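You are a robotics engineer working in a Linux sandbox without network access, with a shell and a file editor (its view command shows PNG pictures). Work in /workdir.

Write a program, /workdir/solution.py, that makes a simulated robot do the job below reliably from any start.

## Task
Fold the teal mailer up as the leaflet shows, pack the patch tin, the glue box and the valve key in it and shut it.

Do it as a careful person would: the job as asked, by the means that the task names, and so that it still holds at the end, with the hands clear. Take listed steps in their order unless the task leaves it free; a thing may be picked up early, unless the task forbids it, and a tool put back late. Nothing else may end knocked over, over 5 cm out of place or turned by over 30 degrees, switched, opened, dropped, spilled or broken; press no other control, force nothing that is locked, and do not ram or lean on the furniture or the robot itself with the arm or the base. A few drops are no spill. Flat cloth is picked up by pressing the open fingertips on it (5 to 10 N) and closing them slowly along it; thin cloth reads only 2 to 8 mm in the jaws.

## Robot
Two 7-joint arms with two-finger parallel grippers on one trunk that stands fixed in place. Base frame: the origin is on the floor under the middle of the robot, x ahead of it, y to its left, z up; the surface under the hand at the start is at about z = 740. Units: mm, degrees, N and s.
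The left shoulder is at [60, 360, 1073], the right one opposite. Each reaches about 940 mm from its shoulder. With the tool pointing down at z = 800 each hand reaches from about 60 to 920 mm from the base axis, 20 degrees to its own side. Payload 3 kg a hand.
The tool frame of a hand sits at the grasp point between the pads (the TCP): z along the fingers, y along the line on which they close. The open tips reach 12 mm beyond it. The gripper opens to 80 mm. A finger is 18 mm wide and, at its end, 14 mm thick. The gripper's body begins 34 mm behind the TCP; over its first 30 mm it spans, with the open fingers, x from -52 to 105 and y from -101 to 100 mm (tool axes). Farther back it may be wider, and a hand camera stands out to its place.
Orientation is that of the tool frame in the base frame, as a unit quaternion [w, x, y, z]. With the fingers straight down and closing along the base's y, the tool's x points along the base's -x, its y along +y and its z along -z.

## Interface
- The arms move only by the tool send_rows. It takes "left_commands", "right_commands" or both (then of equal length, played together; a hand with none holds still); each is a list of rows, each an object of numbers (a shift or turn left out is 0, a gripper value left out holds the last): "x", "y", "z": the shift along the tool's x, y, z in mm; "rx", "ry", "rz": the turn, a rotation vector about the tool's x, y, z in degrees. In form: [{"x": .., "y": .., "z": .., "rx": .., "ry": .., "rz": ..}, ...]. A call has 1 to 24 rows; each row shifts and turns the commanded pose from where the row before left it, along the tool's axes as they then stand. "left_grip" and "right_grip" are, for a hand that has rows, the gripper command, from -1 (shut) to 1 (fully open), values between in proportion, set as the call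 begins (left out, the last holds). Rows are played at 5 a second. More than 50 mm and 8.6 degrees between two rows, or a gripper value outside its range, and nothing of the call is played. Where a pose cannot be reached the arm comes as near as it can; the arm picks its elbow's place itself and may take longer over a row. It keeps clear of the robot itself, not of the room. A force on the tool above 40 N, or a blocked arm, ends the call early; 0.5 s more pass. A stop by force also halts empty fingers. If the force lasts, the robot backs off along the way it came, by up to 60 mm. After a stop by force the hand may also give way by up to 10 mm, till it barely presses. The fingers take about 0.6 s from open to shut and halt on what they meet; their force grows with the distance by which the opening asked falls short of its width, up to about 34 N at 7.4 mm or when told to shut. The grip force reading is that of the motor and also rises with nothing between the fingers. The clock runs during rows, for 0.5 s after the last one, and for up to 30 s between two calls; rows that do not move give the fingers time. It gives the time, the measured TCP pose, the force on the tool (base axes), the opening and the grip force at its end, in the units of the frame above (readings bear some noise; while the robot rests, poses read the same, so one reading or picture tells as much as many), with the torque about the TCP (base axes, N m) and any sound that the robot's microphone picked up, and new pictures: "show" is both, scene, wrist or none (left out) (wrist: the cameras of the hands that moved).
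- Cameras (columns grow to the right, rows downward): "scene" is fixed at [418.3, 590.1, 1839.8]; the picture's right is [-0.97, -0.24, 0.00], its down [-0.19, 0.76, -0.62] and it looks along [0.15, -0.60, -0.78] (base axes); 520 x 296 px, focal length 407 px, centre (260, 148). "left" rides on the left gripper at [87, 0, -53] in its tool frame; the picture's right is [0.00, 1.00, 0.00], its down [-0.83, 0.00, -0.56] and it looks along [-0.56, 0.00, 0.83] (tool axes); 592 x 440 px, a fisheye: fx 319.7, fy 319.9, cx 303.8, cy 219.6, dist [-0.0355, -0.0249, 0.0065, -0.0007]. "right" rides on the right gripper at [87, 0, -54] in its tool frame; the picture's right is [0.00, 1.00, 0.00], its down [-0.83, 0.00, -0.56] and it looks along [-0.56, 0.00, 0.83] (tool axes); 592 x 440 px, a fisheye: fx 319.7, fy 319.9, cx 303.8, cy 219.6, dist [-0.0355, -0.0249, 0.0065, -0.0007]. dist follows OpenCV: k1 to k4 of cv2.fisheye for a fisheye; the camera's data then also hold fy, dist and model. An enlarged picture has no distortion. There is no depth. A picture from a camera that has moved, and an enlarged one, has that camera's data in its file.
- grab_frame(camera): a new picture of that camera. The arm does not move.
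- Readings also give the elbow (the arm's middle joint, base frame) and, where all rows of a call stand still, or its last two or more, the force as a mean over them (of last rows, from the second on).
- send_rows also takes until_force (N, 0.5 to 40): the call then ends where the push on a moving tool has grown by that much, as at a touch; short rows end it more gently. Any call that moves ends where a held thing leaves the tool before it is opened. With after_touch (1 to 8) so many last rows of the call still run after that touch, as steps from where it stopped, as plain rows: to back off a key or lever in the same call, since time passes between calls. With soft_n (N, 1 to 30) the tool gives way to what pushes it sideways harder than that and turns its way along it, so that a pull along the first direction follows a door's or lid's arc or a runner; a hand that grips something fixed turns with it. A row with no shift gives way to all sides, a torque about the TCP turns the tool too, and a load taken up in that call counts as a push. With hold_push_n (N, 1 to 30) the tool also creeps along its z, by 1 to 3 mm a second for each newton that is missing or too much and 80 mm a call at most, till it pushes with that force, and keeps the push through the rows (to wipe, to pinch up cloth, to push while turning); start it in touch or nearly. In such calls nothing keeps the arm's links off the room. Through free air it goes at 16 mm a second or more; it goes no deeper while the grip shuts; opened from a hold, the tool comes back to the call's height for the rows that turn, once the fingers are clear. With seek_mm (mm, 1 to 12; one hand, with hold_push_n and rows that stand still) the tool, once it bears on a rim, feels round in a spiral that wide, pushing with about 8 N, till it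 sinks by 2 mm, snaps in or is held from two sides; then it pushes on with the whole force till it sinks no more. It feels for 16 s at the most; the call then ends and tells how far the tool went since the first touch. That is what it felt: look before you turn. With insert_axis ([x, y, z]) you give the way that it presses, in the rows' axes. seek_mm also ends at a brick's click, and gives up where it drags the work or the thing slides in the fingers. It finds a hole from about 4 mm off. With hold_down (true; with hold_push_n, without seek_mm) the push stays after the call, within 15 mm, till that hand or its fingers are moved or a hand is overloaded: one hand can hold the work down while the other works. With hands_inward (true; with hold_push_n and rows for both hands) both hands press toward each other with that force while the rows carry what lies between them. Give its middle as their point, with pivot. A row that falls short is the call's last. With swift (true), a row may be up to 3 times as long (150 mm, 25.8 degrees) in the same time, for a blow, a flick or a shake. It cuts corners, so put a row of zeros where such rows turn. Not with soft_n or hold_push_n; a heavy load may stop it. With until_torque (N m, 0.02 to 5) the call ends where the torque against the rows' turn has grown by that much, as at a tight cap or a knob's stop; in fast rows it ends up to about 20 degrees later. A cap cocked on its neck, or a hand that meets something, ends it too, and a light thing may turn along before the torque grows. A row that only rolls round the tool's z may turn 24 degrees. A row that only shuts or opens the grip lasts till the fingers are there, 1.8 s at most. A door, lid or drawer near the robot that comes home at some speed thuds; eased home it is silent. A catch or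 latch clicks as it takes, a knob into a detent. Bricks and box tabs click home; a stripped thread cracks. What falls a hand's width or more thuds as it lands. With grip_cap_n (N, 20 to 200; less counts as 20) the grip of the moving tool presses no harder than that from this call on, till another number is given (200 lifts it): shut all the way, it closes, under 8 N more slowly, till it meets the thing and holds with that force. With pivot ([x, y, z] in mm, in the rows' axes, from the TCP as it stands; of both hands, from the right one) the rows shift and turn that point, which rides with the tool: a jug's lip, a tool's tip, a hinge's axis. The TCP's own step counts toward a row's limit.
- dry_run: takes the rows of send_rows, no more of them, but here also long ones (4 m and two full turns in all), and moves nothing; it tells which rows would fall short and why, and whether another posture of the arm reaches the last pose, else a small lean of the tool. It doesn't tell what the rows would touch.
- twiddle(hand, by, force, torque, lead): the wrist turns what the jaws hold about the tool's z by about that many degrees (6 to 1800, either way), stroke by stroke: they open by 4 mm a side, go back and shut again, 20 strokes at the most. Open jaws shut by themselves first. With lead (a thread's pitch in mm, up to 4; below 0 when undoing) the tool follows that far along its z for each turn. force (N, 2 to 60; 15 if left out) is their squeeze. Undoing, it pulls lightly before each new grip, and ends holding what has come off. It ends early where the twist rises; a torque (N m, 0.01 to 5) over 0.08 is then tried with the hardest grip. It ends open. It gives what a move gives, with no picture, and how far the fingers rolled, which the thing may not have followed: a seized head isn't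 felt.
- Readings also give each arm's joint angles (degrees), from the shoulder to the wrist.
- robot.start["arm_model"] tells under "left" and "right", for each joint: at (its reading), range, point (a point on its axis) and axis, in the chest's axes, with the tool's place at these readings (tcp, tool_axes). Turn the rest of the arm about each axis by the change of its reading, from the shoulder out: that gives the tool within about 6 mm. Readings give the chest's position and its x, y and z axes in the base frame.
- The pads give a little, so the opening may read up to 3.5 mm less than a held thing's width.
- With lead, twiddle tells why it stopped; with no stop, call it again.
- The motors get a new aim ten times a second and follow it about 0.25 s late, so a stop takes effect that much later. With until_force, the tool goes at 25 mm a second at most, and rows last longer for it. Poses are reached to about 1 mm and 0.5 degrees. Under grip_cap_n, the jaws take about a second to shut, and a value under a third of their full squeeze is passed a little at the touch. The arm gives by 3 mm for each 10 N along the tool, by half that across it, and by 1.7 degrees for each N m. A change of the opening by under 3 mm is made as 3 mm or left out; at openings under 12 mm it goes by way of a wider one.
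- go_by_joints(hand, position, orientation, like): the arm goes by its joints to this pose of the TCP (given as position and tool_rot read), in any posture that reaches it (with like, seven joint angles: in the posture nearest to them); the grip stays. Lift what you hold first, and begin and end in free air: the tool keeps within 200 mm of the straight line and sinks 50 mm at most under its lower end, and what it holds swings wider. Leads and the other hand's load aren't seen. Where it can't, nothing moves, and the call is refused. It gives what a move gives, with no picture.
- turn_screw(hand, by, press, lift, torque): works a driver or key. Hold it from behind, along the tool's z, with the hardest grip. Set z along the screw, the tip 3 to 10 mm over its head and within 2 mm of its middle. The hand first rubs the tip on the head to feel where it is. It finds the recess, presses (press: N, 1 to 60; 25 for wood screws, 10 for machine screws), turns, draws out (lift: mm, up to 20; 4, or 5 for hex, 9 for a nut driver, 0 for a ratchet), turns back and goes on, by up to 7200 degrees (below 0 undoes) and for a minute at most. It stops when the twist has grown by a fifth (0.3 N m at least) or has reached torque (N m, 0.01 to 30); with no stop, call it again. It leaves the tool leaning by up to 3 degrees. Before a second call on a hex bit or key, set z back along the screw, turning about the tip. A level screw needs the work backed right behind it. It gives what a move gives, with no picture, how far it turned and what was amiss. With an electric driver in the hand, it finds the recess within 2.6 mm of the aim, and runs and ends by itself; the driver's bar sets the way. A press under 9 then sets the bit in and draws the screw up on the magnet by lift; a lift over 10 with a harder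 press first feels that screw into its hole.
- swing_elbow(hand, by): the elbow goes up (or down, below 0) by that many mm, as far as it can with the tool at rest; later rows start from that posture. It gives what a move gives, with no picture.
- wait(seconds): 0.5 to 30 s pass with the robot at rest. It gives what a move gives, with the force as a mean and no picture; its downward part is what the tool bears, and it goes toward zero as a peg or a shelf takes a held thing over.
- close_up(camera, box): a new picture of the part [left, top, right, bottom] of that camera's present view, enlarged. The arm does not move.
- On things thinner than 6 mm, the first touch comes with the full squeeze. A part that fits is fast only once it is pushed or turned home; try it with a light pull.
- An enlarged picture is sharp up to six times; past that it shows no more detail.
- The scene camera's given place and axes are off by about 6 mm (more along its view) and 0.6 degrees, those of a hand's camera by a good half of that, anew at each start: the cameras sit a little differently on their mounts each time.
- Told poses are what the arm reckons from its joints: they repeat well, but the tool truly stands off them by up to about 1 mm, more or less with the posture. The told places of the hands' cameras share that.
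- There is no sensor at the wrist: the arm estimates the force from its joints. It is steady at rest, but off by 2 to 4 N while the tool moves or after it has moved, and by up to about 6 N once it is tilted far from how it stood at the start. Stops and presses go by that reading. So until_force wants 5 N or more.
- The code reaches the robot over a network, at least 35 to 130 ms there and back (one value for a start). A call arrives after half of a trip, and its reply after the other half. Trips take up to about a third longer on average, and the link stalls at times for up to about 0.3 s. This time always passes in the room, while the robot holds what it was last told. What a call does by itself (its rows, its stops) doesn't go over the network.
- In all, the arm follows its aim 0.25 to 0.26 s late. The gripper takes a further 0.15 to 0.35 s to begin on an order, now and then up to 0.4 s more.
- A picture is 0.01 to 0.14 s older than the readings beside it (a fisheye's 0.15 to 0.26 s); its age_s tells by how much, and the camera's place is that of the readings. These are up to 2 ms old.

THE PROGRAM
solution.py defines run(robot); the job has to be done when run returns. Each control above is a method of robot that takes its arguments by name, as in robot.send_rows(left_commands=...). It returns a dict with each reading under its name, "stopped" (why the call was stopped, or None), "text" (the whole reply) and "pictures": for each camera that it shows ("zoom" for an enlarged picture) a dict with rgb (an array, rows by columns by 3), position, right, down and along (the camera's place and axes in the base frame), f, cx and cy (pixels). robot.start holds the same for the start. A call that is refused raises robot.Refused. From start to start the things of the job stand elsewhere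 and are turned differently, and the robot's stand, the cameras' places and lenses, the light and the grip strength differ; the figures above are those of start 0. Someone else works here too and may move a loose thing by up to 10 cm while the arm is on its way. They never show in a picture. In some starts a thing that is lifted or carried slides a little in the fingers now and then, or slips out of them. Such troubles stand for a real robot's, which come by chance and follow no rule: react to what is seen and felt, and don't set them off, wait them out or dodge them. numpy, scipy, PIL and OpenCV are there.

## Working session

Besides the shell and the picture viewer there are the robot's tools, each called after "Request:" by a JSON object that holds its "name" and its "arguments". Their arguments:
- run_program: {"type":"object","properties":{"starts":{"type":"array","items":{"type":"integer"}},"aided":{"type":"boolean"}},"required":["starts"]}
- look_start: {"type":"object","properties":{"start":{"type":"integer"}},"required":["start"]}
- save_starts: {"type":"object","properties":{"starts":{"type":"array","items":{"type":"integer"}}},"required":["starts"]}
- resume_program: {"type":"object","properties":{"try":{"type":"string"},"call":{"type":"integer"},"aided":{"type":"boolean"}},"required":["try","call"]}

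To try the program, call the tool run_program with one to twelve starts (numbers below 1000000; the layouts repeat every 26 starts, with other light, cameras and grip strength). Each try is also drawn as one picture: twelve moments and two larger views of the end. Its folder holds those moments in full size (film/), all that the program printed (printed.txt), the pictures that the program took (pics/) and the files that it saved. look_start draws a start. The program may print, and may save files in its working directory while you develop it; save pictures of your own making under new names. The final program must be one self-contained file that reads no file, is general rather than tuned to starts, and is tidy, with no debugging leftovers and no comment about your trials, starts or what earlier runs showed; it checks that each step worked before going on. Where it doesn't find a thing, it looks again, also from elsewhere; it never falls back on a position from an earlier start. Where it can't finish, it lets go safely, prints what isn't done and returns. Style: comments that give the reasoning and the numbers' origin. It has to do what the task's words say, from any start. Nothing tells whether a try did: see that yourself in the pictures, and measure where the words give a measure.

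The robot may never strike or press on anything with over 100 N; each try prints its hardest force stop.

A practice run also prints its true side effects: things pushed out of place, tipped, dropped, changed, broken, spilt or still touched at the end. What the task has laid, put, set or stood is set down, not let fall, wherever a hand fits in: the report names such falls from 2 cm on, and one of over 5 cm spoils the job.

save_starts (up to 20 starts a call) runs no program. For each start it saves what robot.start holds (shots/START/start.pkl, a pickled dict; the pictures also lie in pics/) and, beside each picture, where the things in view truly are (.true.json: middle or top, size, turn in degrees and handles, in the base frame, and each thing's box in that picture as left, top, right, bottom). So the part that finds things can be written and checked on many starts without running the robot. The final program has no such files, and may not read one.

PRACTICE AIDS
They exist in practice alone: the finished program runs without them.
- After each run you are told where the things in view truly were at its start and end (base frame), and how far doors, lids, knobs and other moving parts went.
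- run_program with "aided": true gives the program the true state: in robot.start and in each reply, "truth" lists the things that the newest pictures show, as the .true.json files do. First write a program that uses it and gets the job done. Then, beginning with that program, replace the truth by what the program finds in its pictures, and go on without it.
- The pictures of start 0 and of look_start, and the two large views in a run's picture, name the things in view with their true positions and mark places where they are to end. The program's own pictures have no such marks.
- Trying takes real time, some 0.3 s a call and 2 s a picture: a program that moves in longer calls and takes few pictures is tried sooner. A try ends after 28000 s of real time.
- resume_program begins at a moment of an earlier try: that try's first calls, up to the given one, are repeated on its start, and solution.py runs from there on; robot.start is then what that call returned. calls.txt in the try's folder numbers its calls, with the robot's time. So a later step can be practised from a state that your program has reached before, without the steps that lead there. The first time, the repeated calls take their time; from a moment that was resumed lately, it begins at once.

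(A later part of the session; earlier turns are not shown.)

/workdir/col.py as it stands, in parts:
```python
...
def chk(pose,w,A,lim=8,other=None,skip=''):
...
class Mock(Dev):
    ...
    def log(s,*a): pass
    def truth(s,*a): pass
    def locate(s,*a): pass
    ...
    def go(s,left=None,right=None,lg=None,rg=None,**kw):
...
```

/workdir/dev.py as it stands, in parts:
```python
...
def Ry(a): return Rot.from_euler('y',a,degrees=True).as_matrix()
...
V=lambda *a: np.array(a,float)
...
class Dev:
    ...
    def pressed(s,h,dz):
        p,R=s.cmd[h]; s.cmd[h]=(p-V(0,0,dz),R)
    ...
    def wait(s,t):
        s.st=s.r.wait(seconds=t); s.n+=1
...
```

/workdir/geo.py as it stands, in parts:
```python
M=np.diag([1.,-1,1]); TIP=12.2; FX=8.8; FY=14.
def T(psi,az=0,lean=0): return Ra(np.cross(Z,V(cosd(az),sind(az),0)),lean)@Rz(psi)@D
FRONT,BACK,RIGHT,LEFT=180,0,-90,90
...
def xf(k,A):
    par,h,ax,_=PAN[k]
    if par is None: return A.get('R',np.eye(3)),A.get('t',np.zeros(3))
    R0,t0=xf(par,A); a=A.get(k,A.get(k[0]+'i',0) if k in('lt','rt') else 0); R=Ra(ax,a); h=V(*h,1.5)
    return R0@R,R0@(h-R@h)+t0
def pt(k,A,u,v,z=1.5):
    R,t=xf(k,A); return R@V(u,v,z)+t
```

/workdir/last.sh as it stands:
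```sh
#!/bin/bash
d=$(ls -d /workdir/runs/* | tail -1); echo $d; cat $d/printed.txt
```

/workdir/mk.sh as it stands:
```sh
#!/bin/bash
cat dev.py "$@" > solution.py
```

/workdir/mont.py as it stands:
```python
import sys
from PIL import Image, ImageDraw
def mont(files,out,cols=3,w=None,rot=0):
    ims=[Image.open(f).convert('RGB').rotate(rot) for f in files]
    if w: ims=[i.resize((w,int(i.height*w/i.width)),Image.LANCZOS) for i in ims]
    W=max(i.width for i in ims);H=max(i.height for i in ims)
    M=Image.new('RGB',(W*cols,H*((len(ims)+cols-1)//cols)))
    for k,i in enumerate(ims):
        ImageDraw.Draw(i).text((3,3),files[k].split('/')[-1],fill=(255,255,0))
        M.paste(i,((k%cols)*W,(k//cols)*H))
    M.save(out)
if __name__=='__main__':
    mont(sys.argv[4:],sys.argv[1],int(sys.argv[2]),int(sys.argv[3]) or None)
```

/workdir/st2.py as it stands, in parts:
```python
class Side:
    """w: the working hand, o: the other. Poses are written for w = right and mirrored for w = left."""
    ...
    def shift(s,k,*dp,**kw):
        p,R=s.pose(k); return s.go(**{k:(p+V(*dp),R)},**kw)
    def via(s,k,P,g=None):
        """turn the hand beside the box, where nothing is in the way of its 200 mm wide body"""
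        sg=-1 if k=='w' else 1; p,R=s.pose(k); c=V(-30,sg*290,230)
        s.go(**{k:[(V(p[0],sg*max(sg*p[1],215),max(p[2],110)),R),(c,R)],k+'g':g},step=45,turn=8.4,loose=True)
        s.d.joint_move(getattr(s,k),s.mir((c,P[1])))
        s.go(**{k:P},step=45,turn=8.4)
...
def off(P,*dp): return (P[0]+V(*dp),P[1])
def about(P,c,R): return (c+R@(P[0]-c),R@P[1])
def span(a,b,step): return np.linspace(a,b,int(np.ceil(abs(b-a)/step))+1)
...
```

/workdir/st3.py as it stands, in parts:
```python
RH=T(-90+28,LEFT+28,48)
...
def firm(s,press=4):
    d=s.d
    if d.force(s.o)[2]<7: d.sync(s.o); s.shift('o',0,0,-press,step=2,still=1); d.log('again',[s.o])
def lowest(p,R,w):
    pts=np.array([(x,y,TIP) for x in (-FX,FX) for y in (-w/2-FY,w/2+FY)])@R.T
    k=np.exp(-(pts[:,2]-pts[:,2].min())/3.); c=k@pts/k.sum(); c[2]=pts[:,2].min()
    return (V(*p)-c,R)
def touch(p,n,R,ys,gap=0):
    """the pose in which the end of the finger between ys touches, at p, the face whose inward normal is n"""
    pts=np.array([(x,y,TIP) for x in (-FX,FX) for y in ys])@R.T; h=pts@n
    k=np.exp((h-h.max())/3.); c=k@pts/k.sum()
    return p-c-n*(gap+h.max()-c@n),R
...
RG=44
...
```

Request:
{"name": "resume_program", "arguments": {"try": "055_start15", "call": 276, "aided": true}}

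```text
start 15: the program ran to its end; ended at 528 s after 124 calls; force stops 1, the hardest at 40 N; side effects: rk box lid is still touched; rk box left dust is still touched; rk box left roll is still touched; picture: runs/056_start15/film.png
truly, at the start (base frame, mm): teal mailer middle [571.0, 50.0, 742.0], turned -90.0 degrees; patch tin middle [810.0, 338.0, 748.0], turned 35.0 degrees; teal mailer inside top [575.0, 50.0, 743.0], turned -90.0 degrees; glue box middle [575.0, -290.0, 748.0], turned 49.0 degrees; valve key middle [660.0, -222.0, 748.0], turned -101.0 degrees; teal mailer left inner wall middle [573.0, 232.0, 742.0], turned to -0.0 degrees (shut 90.0, open 0.0); teal mailer left wall top middle [573.0, 200.0, 742.0], turned to -0.0 degrees (shut 90.0, open 0.0); teal mailer left outer wall middle [572.0, 168.0, 742.0], turned to 0.0 degrees (shut 90.0, open 0.0); teal mailer left back ear middle [651.0, 157.0, 741.0], turned to 0.0 degrees (shut 90.0, open 0.0); teal mailer right inner wall middle [570.0, -131.0, 742.0], turned to -0.0 degrees (shut 90.0, open 0.0); teal mailer left front ear middle [493.0, 159.0, 742.0], turned to 0.0 degrees (shut 90.0, open 0.0); teal mailer right wall top middle [570.0, -99.0, 742.0], turned to -0.0 degrees (shut 90.0, open 0.0); teal mailer left lid wing middle [732.0, 147.0, 741.0], turned to 0.0 degrees (shut 90.0, open 0.0); teal mailer right outer wall middle [570.0, -67.0, 742.0], turned to 0.0 degrees (shut 90.0, open 0.0); teal mailer right front ear middle [491.0, -56.0, 742.0], turned to 0.0 degrees (shut 90.0, open 0.0); teal mailer right back ear middle [649.0, -58.0, 741.0], turned to -0.0 degrees (shut 90.0, open 0.0)
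truly, at the end (base frame, mm): teal mailer middle [480.0, 28.0, 742.0], turned -94.0 degrees; patch tin middle [810.0, 338.0, 748.0], turned 35.0 degrees; glue box middle [510.0, -324.0, 748.0], turned 47.0 degrees; valve key middle [660.0, -222.0, 748.0], turned -101.0 degrees; teal mailer left wall top middle [486.0, 113.0, 800.0], turned to 88.2 degrees (shut 90.0, open 0.0); teal mailer left lid wing middle [482.0, 101.0, 810.0], turned to 101.2 degrees (shut 90.0, open 0.0); teal mailer tuck flap middle [424.0, 32.0, 843.0], turned to 60.6 degrees (shut 90.0, open 0.0); teal mailer lid middle [488.0, 27.0, 827.0], turned to 55.2 degrees (shut 90.0, open 0.0); teal mailer left outer wall middle [486.0, 116.0, 771.0], turned to 89.5 degrees (shut 90.0, open 0.0); teal mailer left front ear middle [457.0, 115.0, 769.0], turned to 89.4 degrees (shut 90.0, open 0.0); teal mailer front wall middle [428.0, 31.0, 770.0], turned to 89.4 degrees (shut 90.0, open 0.0); teal mailer right lid wing middle [471.0, -50.0, 810.0], turned to 88.1 degrees (shut 90.0, open 0.0); teal mailer right wall top middle [474.0, -57.0, 800.0], turned to 81.5 degrees (shut 90.0, open 0.0); teal mailer back wall middle [531.0, 24.0, 771.0], turned to 91.3 degrees (shut 90.0, open 0.0); teal mailer right inner wall middle [474.0, -53.0, 772.0], turned to 97.7 degrees (shut 90.0, open 0.0); teal mailer right front ear middle [445.0, -55.0, 769.0], turned to 89.4 degrees (shut 90.0, open 0.0)
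truly, parts that move: teal mailer left inner wall turns from 90 (shut) to 0 (open) degrees: -0 at the start, -0 to 97.7 on the way, 91.1 at the end; teal mailer left wall top turns from 90 (shut) to 0 (open) degrees: -0 at the start, -0 to 88.2 on the way, 88.2 at the end; teal mailer left outer wall turns from 90 (shut) to 0 (open) degrees: 0 at the start, 0 to 90.4 on the way, 89.5 at the end; teal mailer left back ear turns from 90 (shut) to 0 (open) degrees: 0 at the start, 0 to 89.5 on the way, 89.4 at the end; teal mailer right inner wall turns from 90 (shut) to 0 (open) degrees: -0 at the start, -0 to 98.6 on the way, 97.7 at the end; teal mailer left front ear turns from 90 (shut) to 0 (open) degrees: 0 at the start, 0 to 90 on the way, 89.4 at the end; teal mailer right wall top turns from 90 (shut) to 0 (open) degrees: -0 at the start, -0 to 82.1 on the way, 81.5 at the end; teal mailer left lid wing turns from 90 (shut) to 0 (open) degrees: 0 at the start, 0 to 164.3 on the way, 101.2 at the end
] tuck 112: L p[-37.5  89.1  75.8] e[ 0.1 -0.3 -0.1] F[-3.1 -1.5 14.7] w0.0/29.1 R p[ 44.4   0.3 145.5] e[-0.5  0.3  0.5] F[-1.5 -1.2  1.8] w44.5/0.6
   T[101]  ([515.0, 35.0, 741.0], -85.0, 0) F=89.5 B=89.9 lid=1.3 lw=87.7 rw=87.5 tuck=110.0
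[102 514s] lid 32: L p[-37.5  89.   75.7] e[ 0.1 -0.4 -0.2] F[-3.  -1.5 15.3] w0.0/29.6 R p[ -1.3  -0.4 128.3] e[ 0.  -0.4  1.2] F[ 2.2 -2.6  1.7] w44.2/2.4
   T[104]  ([514.0, 35.0, 742.0], -86.0, 0) F=89.5 B=91.3 lid=26.9 lw=87.6 rw=87.5 tuck=113.2
[105 516s] lid 56: L p[-37.   89.5  75.8] e[ 0.6  0.  -0.1] F[-2.4 -1.3 15.6] w0.0/29.4 R p[-24.9   0.2 101.2] e[-0.4  0.2  1.5] F[ 0.7 -1.9  3.7] w44.5/2.5
   T[107]  ([514.0, 35.0, 741.0], -86.0, 0) F=89.5 lid=50.8 lw=98.4 rw=87.9 tuck=113.6
  ! 108 stopped in row 6 (right hand): the held thing left the tool; the commanded pose is now the measured one
[109 520s] lid 70: L p[-37.8  91.   76. ] e[-0.1  0.   0. ] F[-1.7  0.3  3.4] w0.0/29.5 R p[-32.5   0.1  82.9] e[-0.4  0.1  2.8] F[-1.5 -2.3 11.2] w43.5/0.0
   T[111]  ([514.0, 34.0, 741.0], -86.0, 0) F=89.3 lid=64.4 lw=98.7 rw=88.3 tuck=114.9
[112 522s] open: L p[-37.6  90.5  75.9] e[ 0.2 -0.4 -0.1] F[-0.6 -2.1  5.1] w0.0/29.5 R p[-50.4   0.4  72.2] e[ 1.   0.4 -0.4] F[1.  0.4 3. ] w79.9/0.9
   T[114]  ([497.0, 29.0, 741.0], -92.0, 0) F=89.3 lid=62.4 lw=103.7 rw=88.3 tuck=72.0
[115 524s] lid 80: L p[-38.2  90.8  76. ] e[-0.4 -0.2  0. ] F[-3.5 -3.7  5.3] w0.0/29.5 R p[-60.4   2.1  91. ] e[ 4.6  2.1 10.7] F[ 6.7 -0.6 16.4] w80.2/2.8
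   T[117]  ([486.0, 29.0, 741.0], -93.0, 0) F=89.4 lid=55.4 lw=102.1 rw=88.1 tuck=61.1
[118 525s] lid 86: L p[-38.1  90.8  76. ] e[-0.3 -0.2  0. ] F[-2.9 -3.6  4.6] w0.0/29.3 R p[-61.7   2.3  88.1] e[ 5.5  2.3 15.7] F[ 6.  -5.2 25.8] w80.2/2.2
   T[120]  ([486.0, 29.0, 741.0], -93.0, 0) F=89.4 lid=57.4 lw=103.2 rw=88.1 tuck=60.4
[121 526s] lid 90: L p[-38.1  90.8  76.1] e[-0.3 -0.2  0.1] F[-2.3 -3.2  4.3] w0.0/29.6 R p[-62.4   2.5  86.4] e[ 6.1  2.5 19.4] F[  4.1 -10.7  34.7] w80.2/2.2
   T[123]  ([486.0, 29.0, 741.0], -93.0, 0) F=89.4 lid=58.7 lw=104.1 rw=88.2 tuck=60.1
  ! 124 stopped in row 3 (right hand): the force on the tool passed its limit at 40 N (the readings are from after the stop); the commanded pose is now the measured one
[124 528s] short: L p[-37.3  90.6  76.3] e[0. 0. 0.] F[-0.  -2.7  3.2] w0.0/29.7 R p[-61.1   1.8  86.6] e[0. 0. 0.] F[ 1.1 -1.1  0.9] w79.9/0.1
{'left': [10.2, 17.6, 16.0, 143.2, 137.4, 29.3, -167.0], 'right': [45.8, 23.2, -2.6, 132.3, -30.2, 13.7, -22.0]}
ABORT
```

```bash
cd /workdir; ./last.sh | cut -c1-220; ls runs/056_start15 runs/056_start15/pics | tail -30
```

```text
/workdir/runs/056_start15
   T[3]  ([515.0, 35.0, 741.0], -85.0, 0) F=89.2 B=89.0 lfe=89.4 lbe=89.4 lo=89.5 lt=83.3 li=95.9 rt=81.9 lw=0.8
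@@ grip_wall 3
[8 388s] wall grip: L p[-26.   85.   50.9] e[ 0.1  0.5 -0.7] F[-0.8 -1.5  3.1] w9.5/38.1
@@ crease_tuck 8
[14 397s] astride: L p[-26.1  84.8  51. ] e[-0.1 -0.1  0.1] F[-1.3 -0.4  2.9] w9.5/38.0 R p[ 51.7 -57.4 185.5] e[ 0.2 -0.4  0.3] F[-0.4 -0.3  1.8] w2.7/37.8
[15 400s] tuck 70: L p[-26.1  84.9  50.9] e[-0.1  0.   0. ] F[0.4 0.7 4.1] w9.5/37.9 R p[ 26.6 -57.2 168.1] e[-0.3 -0.2  0.1] F[-1.4 -1.   0.1] w2.7/37.7
   T[17]  ([515.0, 35.0, 742.0], -85.0, 0) lid=1.0 tuck=68.7
   T[23]  ([514.0, 35.0, 742.0], -85.0, 0) B=89.4 lid=0.8 tuck=33.3
[26 411s] tuck 90: L p[-25.6  85.2  51.2] e[-0.  -0.1  0.3] F[-4.  -1.6  3.4] w9.5/38.1 R p[  1.1 -38.5 175.2] e[-0.4 -0.5  1.2] F[-0.5 -1.3  2.7] w0.0/29.3
   T[28]  ([515.0, 35.0, 742.0], -85.0, 0) B=89.4 lid=1.2 tuck=87.7
[29 414s] tuck 144: L p[-25.5  85.1  51.4] e[ 0.1 -0.2  0.5] F[-3.8 -2.2  3.8] w9.5/38.1 R p[ 13.5 -38.7 144.9] e[-0.6  0.9  2.1] F[-1.1  1.8  3.2] w0.0/29.7
   T[31]  ([515.0, 35.0, 742.0], -85.0, 0) lid=0.7 tuck=138.3
   T[36]  ([515.0, 35.0, 742.0], -85.0, 0) B=89.5 lid=1.1 tuck=72.1
@@ fold_wing 36
[41 430s] wing 60: L p[-25.5  86.6  51. ] e[ 0.   1.4 -0.1] F[1.2 3.2 2.3] w9.5/38.3 R p[  59.1 -113.4  117.7] e[-0.5 -2.4 -0.1] F[ 0.6 -4.5  0.1] w50.0/0.1
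   T[43]  ([515.0, 36.0, 743.0], -85.0, 1) B=91.3 lid=5.5 lw=0.8 rw=44.0 tuck=72.0
[44 432s] wing 140: L p[-25.6  85.3  51.3] e[-0.1  0.1  0.2] F[-0.2  2.1  1.9] w9.5/38.3 R p[ 50.8 -65.5 117.8] e[-0.9 -1.4  0. ] F[-1.  -2.5 -0.9] w50.0/0.8
   T[46]  ([515.0, 35.0, 743.0], -85.0, 1) lid=-3.0 lw=0.8 rw=131.6 tuck=72.0
[47 434s] wing squeeze 12.9: L p[-25.8  85.6  51.3] e[-0.3  0.3  0.2] F[-3.4  1.6  1. ] w9.5/38.0 R p[ 45.6 -56.7 118.2] e[-0.5 -1.5  0.4] F[ 0.7 -2.6 -1.1] w13.3/0.8
   T[49]  ([515.0, 35.0, 743.0], -85.0, 1) B=89.8 lid=0.9 lw=0.8 rw=162.5 tuck=71.9
   T[54]  ([515.0, 35.0, 742.0], -85.0, 0) B=89.8 lid=-1.4 lw=0.8 rw=87.6 tuck=71.9
@@ leave_wall 54
@@ grip_wall 57
[62 457s] wall grip: R p[-25.9 -85.9  51.6] e[ 0.2 -1.4  0. ] F[ 0.6  0.9 -0.4] w9.5/38.1
@@ fold_wing 62
[67 467s] wing 60: L p[ 59.5 111.7 118.4] e[-0.1  0.8  0.6] F[ 0.9 -1.   3.3] w49.3/0.0 R p[-26.2 -86.6  52. ] e[-0.4 -0.9  0.3] F[-1.3 -2.7  0.9] w9.5/38.0
   T[69]  ([514.0, 34.0, 743.0], -85.0, 1) B=90.9 lid=3.9 lw=48.9 rw=88.4 tuck=71.9
[70 470s] wing 140: L p[ 50.8  64.  118.1] e[-0.9 -0.1  0.3] F[-2.  -0.9  2.5] w49.6/0.1 R p[-25.9 -85.5  51.8] e[-0.1  0.2  0.1] F[ 1.1 -0.6 -0.2] w9.5/37.9
   T[72]  ([515.0, 35.0, 743.0], -85.0, 1) B=89.8 lid=-2.8 lw=132.8 rw=87.6 tuck=71.9
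[73 472s] wing squeeze 12.9: L p[ 45.6  56.  117.9] e[-0.5  0.7  0.1] F[-0.8 -0.9  3.2] w12.9/1.3 R p[-26.3 -85.7  51.7] e[-0.5  0.   0. ] F[-0.1 -1.8 -0.1] w9.5/38.0
   T[75]  ([515.0, 35.0, 742.0], -85.0, 0) B=90.2 lid=0.8 lw=164.3 rw=87.6 tuck=71.8
   T[80]  ([515.0, 35.0, 742.0], -85.0, 0) B=89.9 lid=-1.4 lw=87.7 rw=87.6 tuck=71.8
@@ leave_wall 80
@@ via 83
@@ locate 86
   T[89]  ([515.0, 35.0, 741.0], -85.0, 0) F=89.5 B=89.9 lfe=89.4 lo=89.6 lt=82.2 li=97.0 ro=89.6 rt=81.4 ri=97.8 lid=-1.4 lw=87.7 rw=87.6 tuck=71.8
@@ hold_wall 89
[94 501s] hold wall: L p[-37.8  89.5  75.9] e[-0.2 -0.5  4.2] F[-2.3 -4.6 14.8] w0.0/29.8
@@ close_lid 94
[99 511s] tuck 112: L p[-37.5  89.1  75.8] e[ 0.1 -0.3 -0.1] F[-3.1 -1.5 14.7] w0.0/29.1 R p[ 44.4   0.3 145.5] e[-0.5  0.3  0.5] F[-1.5 -1.2  1.8] w44.5/0.6
   T[101]  ([515.0, 35.0, 741.0], -85.0, 0) F=89.5 B=89.9 lid=1.3 lw=87.7 rw=87.5 tuck=110.0
[102 514s] lid 32: L p[-37.5  89.   75.7] e[ 0.1 -0.4 -0.2] F[-3.  -1.5 15.3] w0.0/29.6 R p[ -1.3  -0.4 128.3] e[ 0.  -0.4  1.2] F[ 2.2 -2.6  1.7] w44.2/2.4
   T[104]  ([514.0, 35.0, 742.0], -86.0, 0) F=89.5 B=91.3 lid=26.9 lw=87.6 rw=87.5 tuck=113.2
[105 516s] lid 56: L p[-37.   89.5  75.8] e[ 0.6  0.  -0.1] F[-2.4 -1.3 15.6] w0.0/29.4 R p[-24.9   0.2 101.2] e[-0.4  0.2  1.5] F[ 0.7 -1.9  3.7] w44.5/2.5
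   T[107]  ([514.0, 35.0, 741.0], -86.0, 0) F=89.5 lid=50.8 lw=98.4 rw=87.9 tuck=113.6
  ! 108 stopped in row 6 (right hand): the held thing left the tool; the commanded pose is now the measured one
[109 520s] lid 70: L p[-37.8  91.   76. ] e[-0.1  0.   0. ] F[-1.7  0.3  3.4] w0.0/29.5 R p[-32.5   0.1  82.9] e[-0.4  0.1  2.8] F[-1.5 -2.3 11.2] w43.5/0.0
   T[111]  ([514.0, 34.0, 741.0], -86.0, 0) F=89.3 lid=64.4 lw=98.7 rw=88.3 tuck=114.9
[112 522s] open: L p[-37.6  90.5  75.9] e[ 0.2 -0.4 -0.1] F[-0.6 -2.1  5.1] w0.0/29.5 R p[-50.4   0.4  72.2] e[ 1.   0.4 -0.4] F[1.  0.4 3. ] w79.9/0.9
   T[114]  ([497.0, 29.0, 741.0], -92.0, 0) F=89.3 lid=62.4 lw=103.7 rw=88.3 tuck=72.0
[115 524s] lid 80: L p[-38.2  90.8  76. ] e[-0.4 -0.2  0. ] F[-3.5 -3.7  5.3] w0.0/29.5 R p[-60.4   2.1  91. ] e[ 4.6  2.1 10.7] F[ 6.7 -0.6 16.4] w80.2/2.8
   T[117]  ([486.0, 29.0, 741.0], -93.0, 0) F=89.4 lid=55.4 lw=102.1 rw=88.1 tuck=61.1
[118 525s] lid 86: L p[-38.1  90.8  76. ] e[-0.3 -0.2  0. ] F[-2.9 -3.6  4.6] w0.0/29.3 R p[-61.7   2.3  88.1] e[ 5.5  2.3 15.7] F[ 6.  -5.2 25.8] w80.2/2.2
   T[120]  ([486.0, 29.0, 741.0], -93.0, 0) F=89.4 lid=57.4 lw=103.2 rw=88.1 tuck=60.4
[121 526s] lid 90: L p[-38.1  90.8  76.1] e[-0.3 -0.2  0.1] F[-2.3 -3.2  4.3] w0.0/29.6 R p[-62.4   2.5  86.4] e[ 6.1  2.5 19.4] F[  4.1 -10.7  34.7] w80.2/2.2
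   T[123]  ([486.0, 29.0, 741.0], -93.0, 0) F=89.4 lid=58.7 lw=104.1 rw=88.2 tuck=60.1
  ! 124 stopped in row 3 (right hand): the force on the tool passed its limit at 40 N (the readings are from after the stop); the commanded pose is now the measured one
[124 528s] short: L p[-37.3  90.6  76.3] e[0. 0. 0.] F[-0.  -2.7  3.2] w0.0/29.7 R p[-61.1   1.8  86.6] e[0. 0. 0.] F[ 1.1 -1.1  0.9] w79.9/0.1
{'left': [10.2, 17.6, 16.0, 143.2, 137.4, 29.3, -167.0], 'right': [45.8, 23.2, -2.6, 132.3, -30.2, 13.7, -22.0]}
ABORT
426_scene.json
426_scene.png
428_left.json
428_left.png
429_scene.json
429_scene.png
431_left.json
431_left.png
432_scene.json
432_scene.png
435_left.json
435_left.png
436_scene.json
436_scene.png
438_left.json
438_left.png
439_scene.json
439_scene.png
441_left.json
441_left.png
442_scene.json
442_scene.png
444_left.json
444_left.png
445_scene.json
445_scene.png
447_left.json
447_left.png
448_scene.json
448_scene.png
```

```bash
cd /workdir; P=runs/056_start15/pics; python mont.py pics/m.png 3 520 $P/428_left.png $P/431_left.png $P/435_left.png $P/438_left.png $P/441_left.png $P/447_left.png $P/432_scene.png $P/436_scene.png $P/439_scene.png
```

```text
(no output)
```

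View /workdir/pics/m.png

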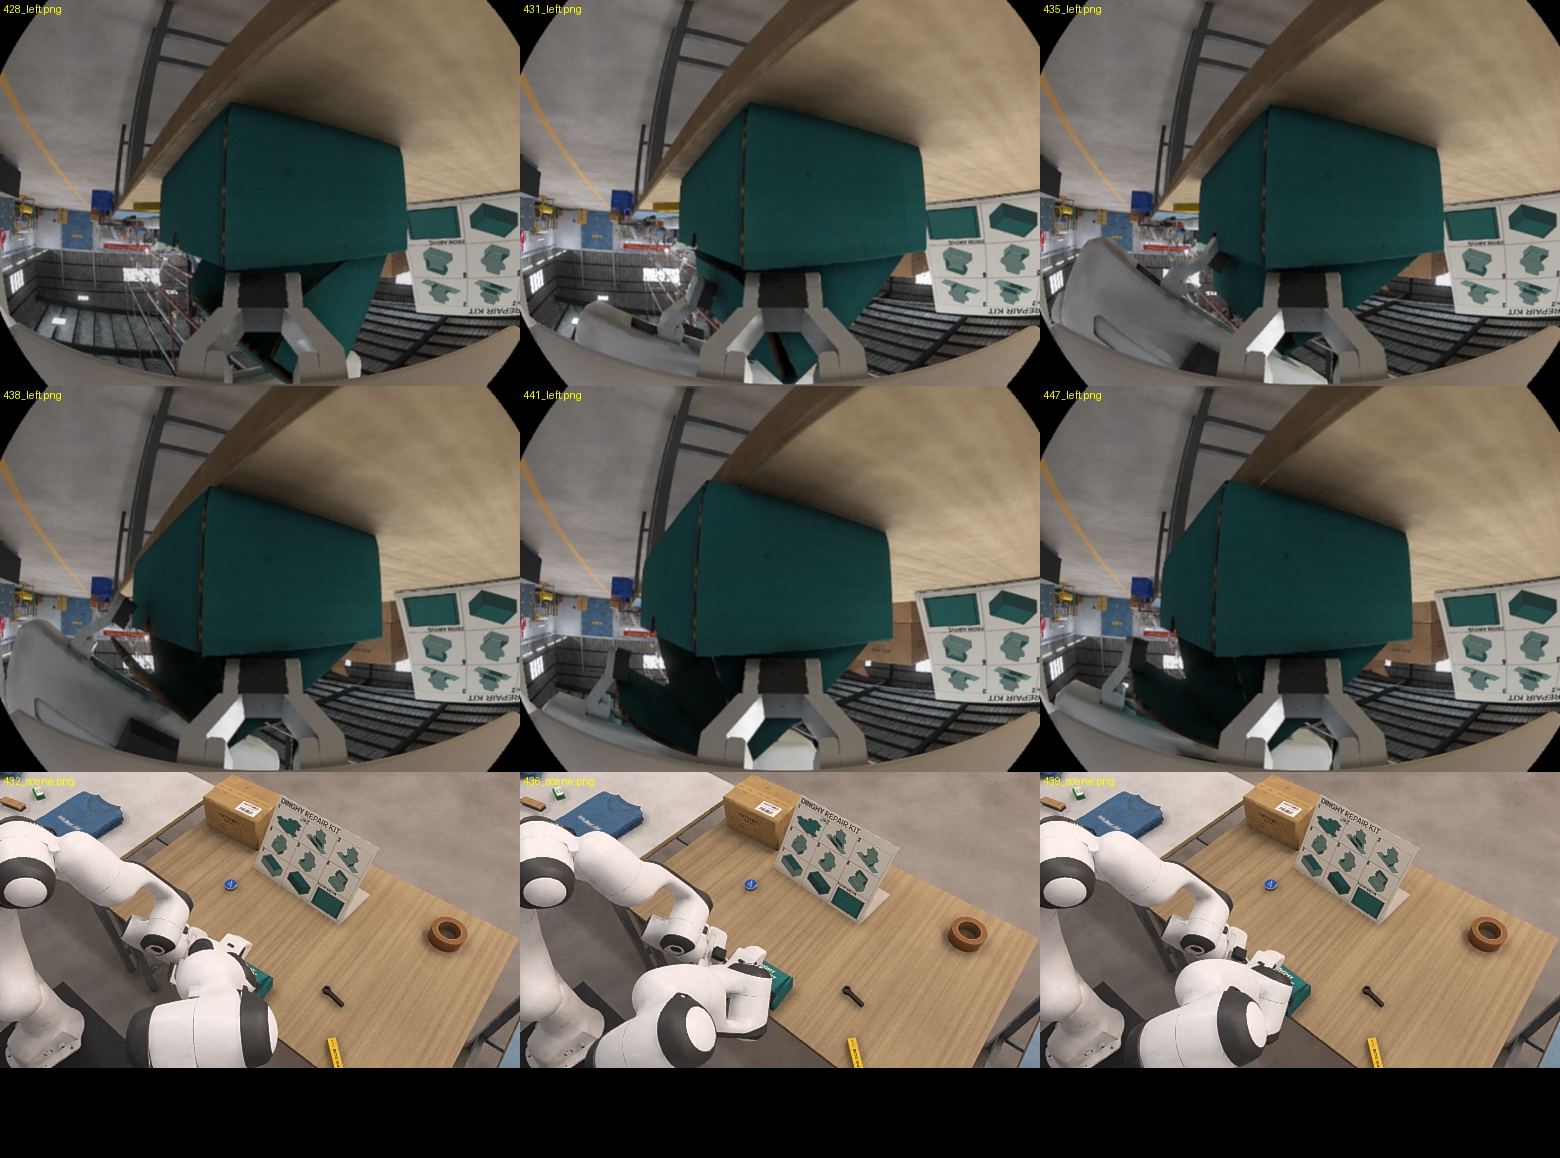

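```bash
cd /workdir; for r in 051 052 053 054 055; do echo == $r; grep -A1 -i "wing\|squeeze" runs/${r}_start15/printed.txt | grep -v '^--' | sed -e 's/ L p.*//' -e 's/ R p.*//' | cut -c1-150 | head -24; grep -A3 "squeeze" runs/${r}_start15/printed.txt | grep 'T\[' | cut -c1-150; done
```

```text
== 051
@@ fold_wing 31
  J 33 right [  0.   10.    0.  135.   76.   77.8  35.8] [-2.9, 9.2, -7.4, 136.1, 68.6, 84.1, 33.6] 
[36 417s] wing 60:
   T[38]  ([500.0, 43.0, 741.0], -96.0, 0) B=90.2 lid=1.2 lw=0.8 rw=1.5 tuck=31.4
[39 420s] wing 140:
   T[41]  ([491.0, 74.0, 741.0], -100.0, 0) B=90.3 lid=1.3 lw=0.8 rw=1.5 tuck=31.4
[43 423s] wing clamp:
   T[45]  ([491.0, 74.0, 741.0], -100.0, 0) B=90.3 lid=1.3 lw=0.8 rw=1.5 tuck=31.4
@@ fold_wing 47
  J 49 left [  0.   10.    0.  135.   82.9  72.9  36.8] [-13.3, 1.9, -7.7, 145.7, 66.7, 83.6, 31.1] 
[52 439s] wing 60:
   T[54]  ([468.0, 55.0, 742.0], -88.0, 0) B=90.4 lid=1.1 lw=1.1 rw=1.5 tuck=31.3
[55 441s] wing 140:
   T[57]  ([419.0, 35.0, 745.0], -71.0, 4) B=90.7 lid=-1.5 lw=-116.1 rw=-3.6 tuck=31.3
[59 445s] wing clamp:
   T[61]  ([424.0, 40.0, 744.0], -70.0, 2) B=90.7 lid=-1.0 lw=-111.2 rw=-3.5 tuck=31.3
== 052
@@ fold_wing 24
[26 414s] J:
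[30 420s] wing 60:
   T[32]  ([504.0, 29.0, 741.0], -94.0, 0) B=91.3 lid=4.1 lw=0.8 rw=7.1 tuck=36.0
[33 423s] wing 140:
   T[35]  ([496.0, 70.0, 741.0], -98.0, 0) B=91.1 lid=8.5 lw=0.5 rw=1.5 tuck=35.9
[37 426s] wing clamp:
   T[39]  ([496.0, 70.0, 741.0], -98.0, 0) B=91.1 lid=8.5 lw=0.5 rw=1.5 tuck=35.9
== 053
@@ fold_wing 20
[22 403s] J:
[25 408s] wing 60:
   T[27]  ([529.0, 37.0, 741.0], -84.0, 0) B=91.3 lid=6.1 lw=63.0 rw=0.5 tuck=32.8
[28 411s] wing 140:
   T[30]  ([530.0, 36.0, 741.0], -85.0, 0) B=91.2 lid=6.1 lw=133.1 rw=0.5 tuck=33.0
[32 419s] wing clamp:
   T[34]  ([518.0, 36.0, 742.0], -84.0, 0) B=91.2 lid=-0.1 lw=172.0 rw=0.5 tuck=39.1
@@ fold_wing 38
[40 430s] J:
[43 436s] wing 60:
   T[45]  ([498.0, 44.0, 745.0], -93.0, 3) B=90.5 lid=0.2 lw=172.0 rw=14.9 tuck=33.4
[46 440s] wing 140:
   T[48]  ([520.0, 32.0, 742.0], -78.0, 1) B=90.4 lid=0.9 lw=172.0 rw=131.2 tuck=33.4
[50 447s] wing clamp:
   T[52]  ([513.0, 35.0, 743.0], -85.0, 1) B=90.4 lid=0.9 lw=172.0 rw=172.0 tuck=33.4
== 054
== 055
@@ fold_wing 36
[41 429s] wing 60:
   T[43]  ([514.0, 36.0, 743.0], -85.0, 1) B=91.3 lid=5.6 lw=0.8 rw=44.0 tuck=71.2
[44 432s] wing 140:
   T[46]  ([515.0, 35.0, 743.0], -85.0, 1) lid=-2.8 lw=0.8 rw=132.7 tuck=71.2
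[47 435s] wing squeeze 17.6:
   T[49]  ([514.0, 35.0, 742.0], -85.0, 0) B=90.1 lid=0.1 lw=0.8 rw=156.7 tuck=71.1
@@ fold_wing 62
[67 467s] wing 60:
   T[69]  ([514.0, 35.0, 743.0], -85.0, 1) B=91.0 lid=4.1 lw=48.0 rw=87.5 tuck=71.1
[70 470s] wing 140:
   T[72]  ([515.0, 36.0, 743.0], -85.0, 1) B=89.8 lid=-2.8 lw=134.0 rw=86.4 tuck=71.1
[73 472s] wing squeeze 17.6:
   T[75]  ([514.0, 35.0, 743.0], -85.0, 1) B=89.7 lid=0.8 lw=155.3 rw=86.4 tuck=71.0
   T[49]  ([514.0, 35.0, 742.0], -85.0, 0) B=90.1 lid=0.1 lw=0.8 rw=156.7 tuck=71.1
   T[54]  ([515.0, 35.0, 742.0], -85.0, 0) B=89.9 lid=-1.4 lw=0.8 rw=86.4 tuck=71.1
   T[75]  ([514.0, 35.0, 743.0], -85.0, 1) B=89.7 lid=0.8 lw=155.3 rw=86.4 tuck=71.0
   T[80]  ([514.0, 36.0, 742.0], -85.0, 0) B=89.7 lid=-1.4 lw=83.4 rw=86.4 tuck=71.0
```

```bash
cd /workdir; python - <<'E'
s=open('st3.py').read()
i=s.index('RG=44')
s=s[:i]+'''RG=31
def roof_pose(lid,t=112,gap=0,r=24):
    """the front finger's tip lies on the tuck; at 112 degrees the rear one just reaches the lid"""
    A=dict(B=90,tuck=t); R=T(90,BACK,34); y=-np.sign(R[0,1])
    return about(touch(pt('tuck',A,209+r,0,0),xf('tuck',A)[0][:,2],R,(y*RG/2,y*(RG/2+FY)),gap),V(51.5,0,59),Ry(-lid))
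def press_pose(a,lean,w,r=76):
    A=dict(B=90,lid=a); R=T(90,FRONT,lean); y=np.sign(R[0,1])
    return touch(pt('lid',A,109+r,0,0),xf('lid',A)[0][:,2],R,(y*w/2,y*(w/2+FY)))
def close_lid(s):
    d=s.d; l0,t0=d.A['lid'],d.A['tuck']; Q=roof_pose(l0,t0,8); tr=lambda t:(d.log(t),d.truth('',s.o+',scene','B F lid tuck lw rw'))
    s.via('w',off(Q,0,-100,60),RG); s.go(w=[off(Q,0,0,40),Q],step=20); d.free='lid tuck'; firm(s)
    s.go(w=[roof_pose(l0,t) for t in span(t0,112,5)],still=1); tr('tuck 112')
    s.go(w=[roof_pose(a) for a in span(l0,56,4)],still=1); tr('lid 56')
    s.go(w=[roof_pose(a) for a in range(58,73,2)],still=1); tr('lid 72')
    s.go(w=[press_pose(72,l,RG) for l in (38,30,22,14)],still=1); tr('unlean')
    s.go(w=press_pose(72,10,40),wg=40,step=2,still=2); tr('open')
    for a in ((74,77,80),(83,86),(88,90),(91,92),(93,94)): s.go(w=[press_pose(x,np.interp(x,(72,90),(10,-8)),40) for x in a],still=1); tr('lid %d'%a[-1])
    s.shift('w',0,0,50); tr('free')
'''
open('st3.py','w').write(s)
E
cat > e9.py <<'E'
def main(robot):
    d=Dev(robot); d.locate('left,right,scene'); R,L=Side(d,'right'),Side(d,'left')
    d.pressed('left',4)
    for f,a in ((close_lid,(R,)),(unhold,(R,))):
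        print('@@',f.__name__,d.n); f(*a)
    d.wait(10); d.locate('left,right,scene')
E
cat > t5.py <<'E'
from col import *
A=dict(F=90,B=90,lid=0,lw=88,rw=88); A.update({c+k:90 for c in 'lr' for k in ('fe','be','o','t','i')})
o=(M@lowest((-36,87,60),RH,0)[0]*0+lowest((-36,87,60),RH,0)[0],RH)
for a in (0,20,32,45,56,72): P=roof_pose(a); print(a,P[0],P[1][:,2],chk(P,RG,{**A,'lid':a,'tuck':112},4,(o,0)))
for a,l,w in ((72,38,31),(72,22,31),(72,10,40),(80,2,40),(90,-8,40)): P=press_pose(a,l,w); print(a,P[0],P[1][:,2],chk(P,w,{**A,'lid':a,'tuck':100 if a<85 else 90},4,(o,0)))
E
python t5.py; ./mk.sh geo.py st2.py st3.py e9.py
```

```text
0 [ 48.5  -0.  152.9] [-0.6  0.  -0.8] f+/tuck:0.4 f-/lid:1.5
20 [ 16.6  -0.  146.2] [-0.2  0.  -1. ] f+/tuck:0.4 f-/lid:1.5
32 [ -0.8  -0.  137.1] [-0.  0. -1.] f+/tuck:0.4 f-/lid:1.5
45 [-17.   -0.  123.3] [ 0.2  0.  -1. ] f+/tuck:0.4 f-/lid:1.5
56 [-28.  -0. 109.] [ 0.4  0.  -0.9] f+/tuck:0.4 f-/lid:1.5
72 [-38.7  -0.   85.2] [ 0.6  0.  -0.8] f+/tuck:0.4 f-/lid:1.5 f+/F:1.8
72 [-40.2   0.   84. ] [ 0.6 -0.  -0.8] f+/tuck:-3.1 f-/lid:0.4 f+/F:1.8
72 [-39.7   0.   89.6] [ 0.4 -0.  -0.9] f-/lid:0.3 f+/tuck:2.0
72 [-43.3   0.   92.8] [ 0.2 -0.  -1. ] f-/lid:0.0
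80 [-47.2   0.   85.8] [ 0. -0. -1.] f-/lid:0.0
90 [-51.7   0.   77.3] [-0.1  0.  -1. ] f-/lid:0.2
```

```bash
cd /workdir; sed -i "s/range(58,73,2)\],still=1); tr('lid 72')/range(58,71,2)],still=1); tr('lid 70')/; s/press_pose(72,l,RG) for l in (38,30,22,14)/press_pose(70,l,RG,78) for l in (34,28,21,14)/; s/press_pose(72,10,40)/press_pose(70,10,40)/" st3.py; ./mk.sh geo.py st2.py st3.py e9.py
```

```text
(no output)
```

Request:
{"name": "resume_program", "arguments": {"try": "056_start15", "call": 370, "aided": true}}

```text
start 15: the program ran to its end; ended at 547 s after 47 calls; force stops 0; side effects: rk box lid is still touched; picture: runs/057_start15/film.png
truly, at the start (base frame, mm): teal mailer middle [571.0, 50.0, 742.0], turned -90.0 degrees; patch tin middle [810.0, 338.0, 748.0], turned 35.0 degrees; teal mailer inside top [575.0, 50.0, 743.0], turned -90.0 degrees; glue box middle [575.0, -290.0, 748.0], turned 49.0 degrees; valve key middle [660.0, -222.0, 748.0], turned -101.0 degrees; teal mailer left inner wall middle [573.0, 232.0, 742.0], turned to -0.0 degrees (shut 90.0, open 0.0); teal mailer left wall top middle [573.0, 200.0, 742.0], turned to -0.0 degrees (shut 90.0, open 0.0); teal mailer left outer wall middle [572.0, 168.0, 742.0], turned to 0.0 degrees (shut 90.0, open 0.0); teal mailer left back ear middle [651.0, 157.0, 741.0], turned to 0.0 degrees (shut 90.0, open 0.0); teal mailer right inner wall middle [570.0, -131.0, 742.0], turned to -0.0 degrees (shut 90.0, open 0.0); teal mailer left front ear middle [493.0, 159.0, 742.0], turned to 0.0 degrees (shut 90.0, open 0.0); teal mailer right wall top middle [570.0, -99.0, 742.0], turned to -0.0 degrees (shut 90.0, open 0.0); teal mailer left lid wing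 middle [732.0, 147.0, 741.0], turned to 0.0 degrees (shut 90.0, open 0.0); teal mailer right outer wall middle [570.0, -67.0, 742.0], turned to 0.0 degrees (shut 90.0, open 0.0); teal mailer right front ear middle [491.0, -56.0, 742.0], turned to 0.0 degrees (shut 90.0, open 0.0); teal mailer right back ear middle [649.0, -58.0, 741.0], turned to -0.0 degrees (shut 90.0, open 0.0)
truly, at the end (base frame, mm): teal mailer middle [497.0, 23.0, 741.0], turned -95.0 degrees; patch tin middle [810.0, 338.0, 748.0], turned 35.0 degrees; glue box middle [510.0, -324.0, 748.0], turned 47.0 degrees; valve key middle [660.0, -222.0, 748.0], turned -101.0 degrees; teal mailer tuck flap middle [445.0, 28.0, 840.0], turned to 72.0 degrees (shut 90.0, open 0.0); teal mailer lid middle [506.0, 22.0, 828.0], turned to 55.0 degrees (shut 90.0, open 0.0); teal mailer left lid wing middle [501.0, 100.0, 810.0], turned to 88.0 degrees (shut 90.0, open 0.0); teal mailer left wall top middle [504.0, 108.0, 800.0], turned to 89.3 degrees (shut 90.0, open 0.0); teal mailer front wall middle [445.0, 27.0, 770.0], turned to 89.5 degrees (shut 90.0, open 0.0); teal mailer left front ear middle [475.0, 110.0, 769.0], turned to 89.4 degrees (shut 90.0, open 0.0); teal mailer right lid wing middle [487.0, -54.0, 810.0], turned to 88.0 degrees (shut 90.0, open 0.0); teal mailer left outer wall middle [505.0, 111.0, 771.0], turned to 89.5 degrees (shut 90.0, open 0.0); teal mailer right wall top middle [489.0, -62.0, 800.0], turned to 81.5 degrees (shut 90.0, open 0.0); teal mailer back wall middle [547.0, 18.0, 771.0], turned to 90.9 degrees (shut 90.0, open 0.0); teal mailer right inner wall middle [489.0, -58.0, 772.0], turned to 97.7 degrees (shut 90.0, open 0.0); teal mailer right outer wall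 middle [489.0, -65.0, 771.0], turned to 89.6 degrees (shut 90.0, open 0.0)
truly, parts that move: teal mailer left inner wall turns from 90 (shut) to 0 (open) degrees: -0 at the start, -0 to 97.7 on the way, 90 at the end; teal mailer left wall top turns from 90 (shut) to 0 (open) degrees: -0 at the start, -0 to 89.3 on the way, 89.3 at the end; teal mailer left outer wall turns from 90 (shut) to 0 (open) degrees: 0 at the start, 0 to 90.4 on the way, 89.5 at the end; teal mailer left back ear turns from 90 (shut) to 0 (open) degrees: 0 at the start, 0 to 90 on the way, 89.5 at the end; teal mailer right inner wall turns from 90 (shut) to 0 (open) degrees: -0 at the start, -0 to 98.6 on the way, 97.7 at the end; teal mailer left front ear turns from 90 (shut) to 0 (open) degrees: 0 at the start, 0 to 90 on the way, 89.4 at the end; teal mailer right wall top turns from 90 (shut) to 0 (open) degrees: -0 at the start, -0 to 82 on the way, 81.5 at the end; teal mailer left lid wing turns from 90 (shut) to 0 (open) degrees: 0 at the start, 0 to 164.2 on the way, 88 at the end
85.0, 0) F=89.5 B=91.3 lid=51.8 lw=99.5 rw=88.0 tuck=110.4
[14 520s] lid 70: L p[-35.9  89.7  75.6] e[ 0.3  0.8 -0.3] F[-1.1  0.1 13.7] w0.0/29.2 R p[-39.8   0.4  89.1] e[-2.1  0.4  0.8] F[-2.9 -1.6  2.8] w31.3/1.6
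   T[16]  ([514.0, 35.0, 741.0], -85.0, 0) F=89.5 lid=67.2 lw=106.5 rw=88.4 tuck=108.8
  ! 17 stopped in row 4 (right hand): the held thing left the tool; the commanded pose is now the measured one
[18 523s] unlean: L p[-36.3  89.9  75.7] e[ 0.   0.  -0.2] F[-1.1 -0.3  5. ] w0.0/29.6 R p[-40.    0.7  96. ] e[0.  0.7 0.6] F[-0.6 -2.3  1.8] w30.9/0.4
   T[20]  ([513.0, 34.0, 741.0], -86.0, 0) F=89.5 lid=67.5 lw=103.9 rw=88.4 tuck=104.3
[21 525s] open: L p[-36.3  89.8  75.6] e[-0.  -0.1 -0.3] F[-1.7 -0.2  3.8] w0.0/29.0 R p[-41.8   0.6  96.4] e[0.4 0.6 1.1] F[ 1.2 -0.4  3.1] w40.1/0.5
   T[23]  ([512.0, 32.0, 741.0], -87.0, 0) F=89.5 lid=66.5 lw=101.5 rw=88.4 tuck=104.6
[24 526s] lid 80: L p[-36.4  89.8  75.4] e[-0.1 -0.1 -0.5] F[-2.5 -1.1  3. ] w0.0/28.8 R p[-45.5   0.5  89.5] e[1.7 0.5 3.7] F[ 3.4 -2.7  7.3] w40.5/1.9
   T[26]  ([510.0, 32.0, 741.0], -87.0, 0) F=89.5 lid=74.6 lw=121.2 rw=88.6 tuck=101.5
[27 528s] lid 86: L p[-36.8  90.   75.1] e[-0.5  0.1 -0.8] F[-2.8 -1.2  1.2] w0.0/29.8 R p[-45.8   1.   88.1] e[4.5 1.  8.2] F[ 5.9 -3.1 17.2] w40.5/1.8
   T[29]  ([510.0, 32.0, 741.0], -88.0, 0) F=89.5 lid=77.0 lw=137.3 rw=88.6 tuck=100.2
[30 529s] lid 90: L p[-36.9  89.9  75. ] e[-0.6  0.1 -0.9] F[-3.3 -1.   0.8] w0.0/29.5 R p[-45.2   0.9  89. ] e[ 6.5  0.9 11.7] F[ 8.7 -4.  19.5] w40.5/2.7
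   T[32]  ([510.0, 32.0, 741.0], -88.0, 0) F=89.5 lid=77.2 lw=137.2 rw=88.6 tuck=100.1
[33 531s] lid 92: L p[-36.9  89.8  74.9] e[-0.6 -0.  -1. ] F[-3.1 -1.3  0.1] w0.0/29.7 R p[-45.3   0.9  88.5] e[ 6.9  0.9 13.7] F[ 6.7 -5.6 25.2] w40.5/1.9
   T[35]  ([510.0, 32.0, 741.0], -88.0, 0) F=89.5 lid=77.6 lw=138.7 rw=88.6 tuck=99.9
[36 532s] lid 94: L p[-36.9  89.9  74.9] e[-0.6  0.1 -1. ] F[-3.1 -1.2 -0.5] w0.0/29.5 R p[-45.3   1.   88.3] e[ 7.3  1.  16. ] F[ 7.4 -5.  29. ] w40.1/1.3
   T[38]  ([510.0, 32.0, 741.0], -88.0, 0) F=89.5 lid=77.7 lw=139.9 rw=88.6 tuck=99.8
[39 533s] free: L p[-36.   89.6  75.6] e[ 0.3 -0.2 -0.3] F[-1.7 -2.5  6. ] w0.0/30.0 R p[-53.2   0.1 121.8] e[-0.6  0.1 -0.5] F[ 0.6  0.  -1.8] w39.8/0.0
   T[41]  ([498.0, 23.0, 741.0], -96.0, 0) F=89.5 lid=66.7 lw=93.6 rw=88.4 tuck=104.3
@@ unhold 41
   T[47]  ([497.0, 23.0, 741.0], -95.0, 0) F=89.5 B=90.9 lfe=89.4 lo=89.5 lt=89.3 li=90.0 ro=89.6 rt=81.5 ri=97.7 lid=55.0 lw=88.0 rw=88.0 tuck=72.0
```

```bash
cd /workdir; python - <<'E'
s=open('st3.py').read()
s=s.replace("s.go(w=[roof_pose(a) for a in span(l0,56,4)],still=1); tr('lid 56')","s.go(w=[roof_pose(a) for a in span(l0,44,4)],still=1); tr('lid 44'); s.shift('o',0,0,8,step=4); s.shift('o',0,40,25); tr('let go')")
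s=s.replace("for a in range(58,71,2)","for a in range(46,71,3)")
open('st3.py','w').write(s)
E
sed -i 's/,(unhold,(R,)))/,)/' e9.py; ./mk.sh geo.py st2.py st3.py e9.py
```

```text
(no output)
```

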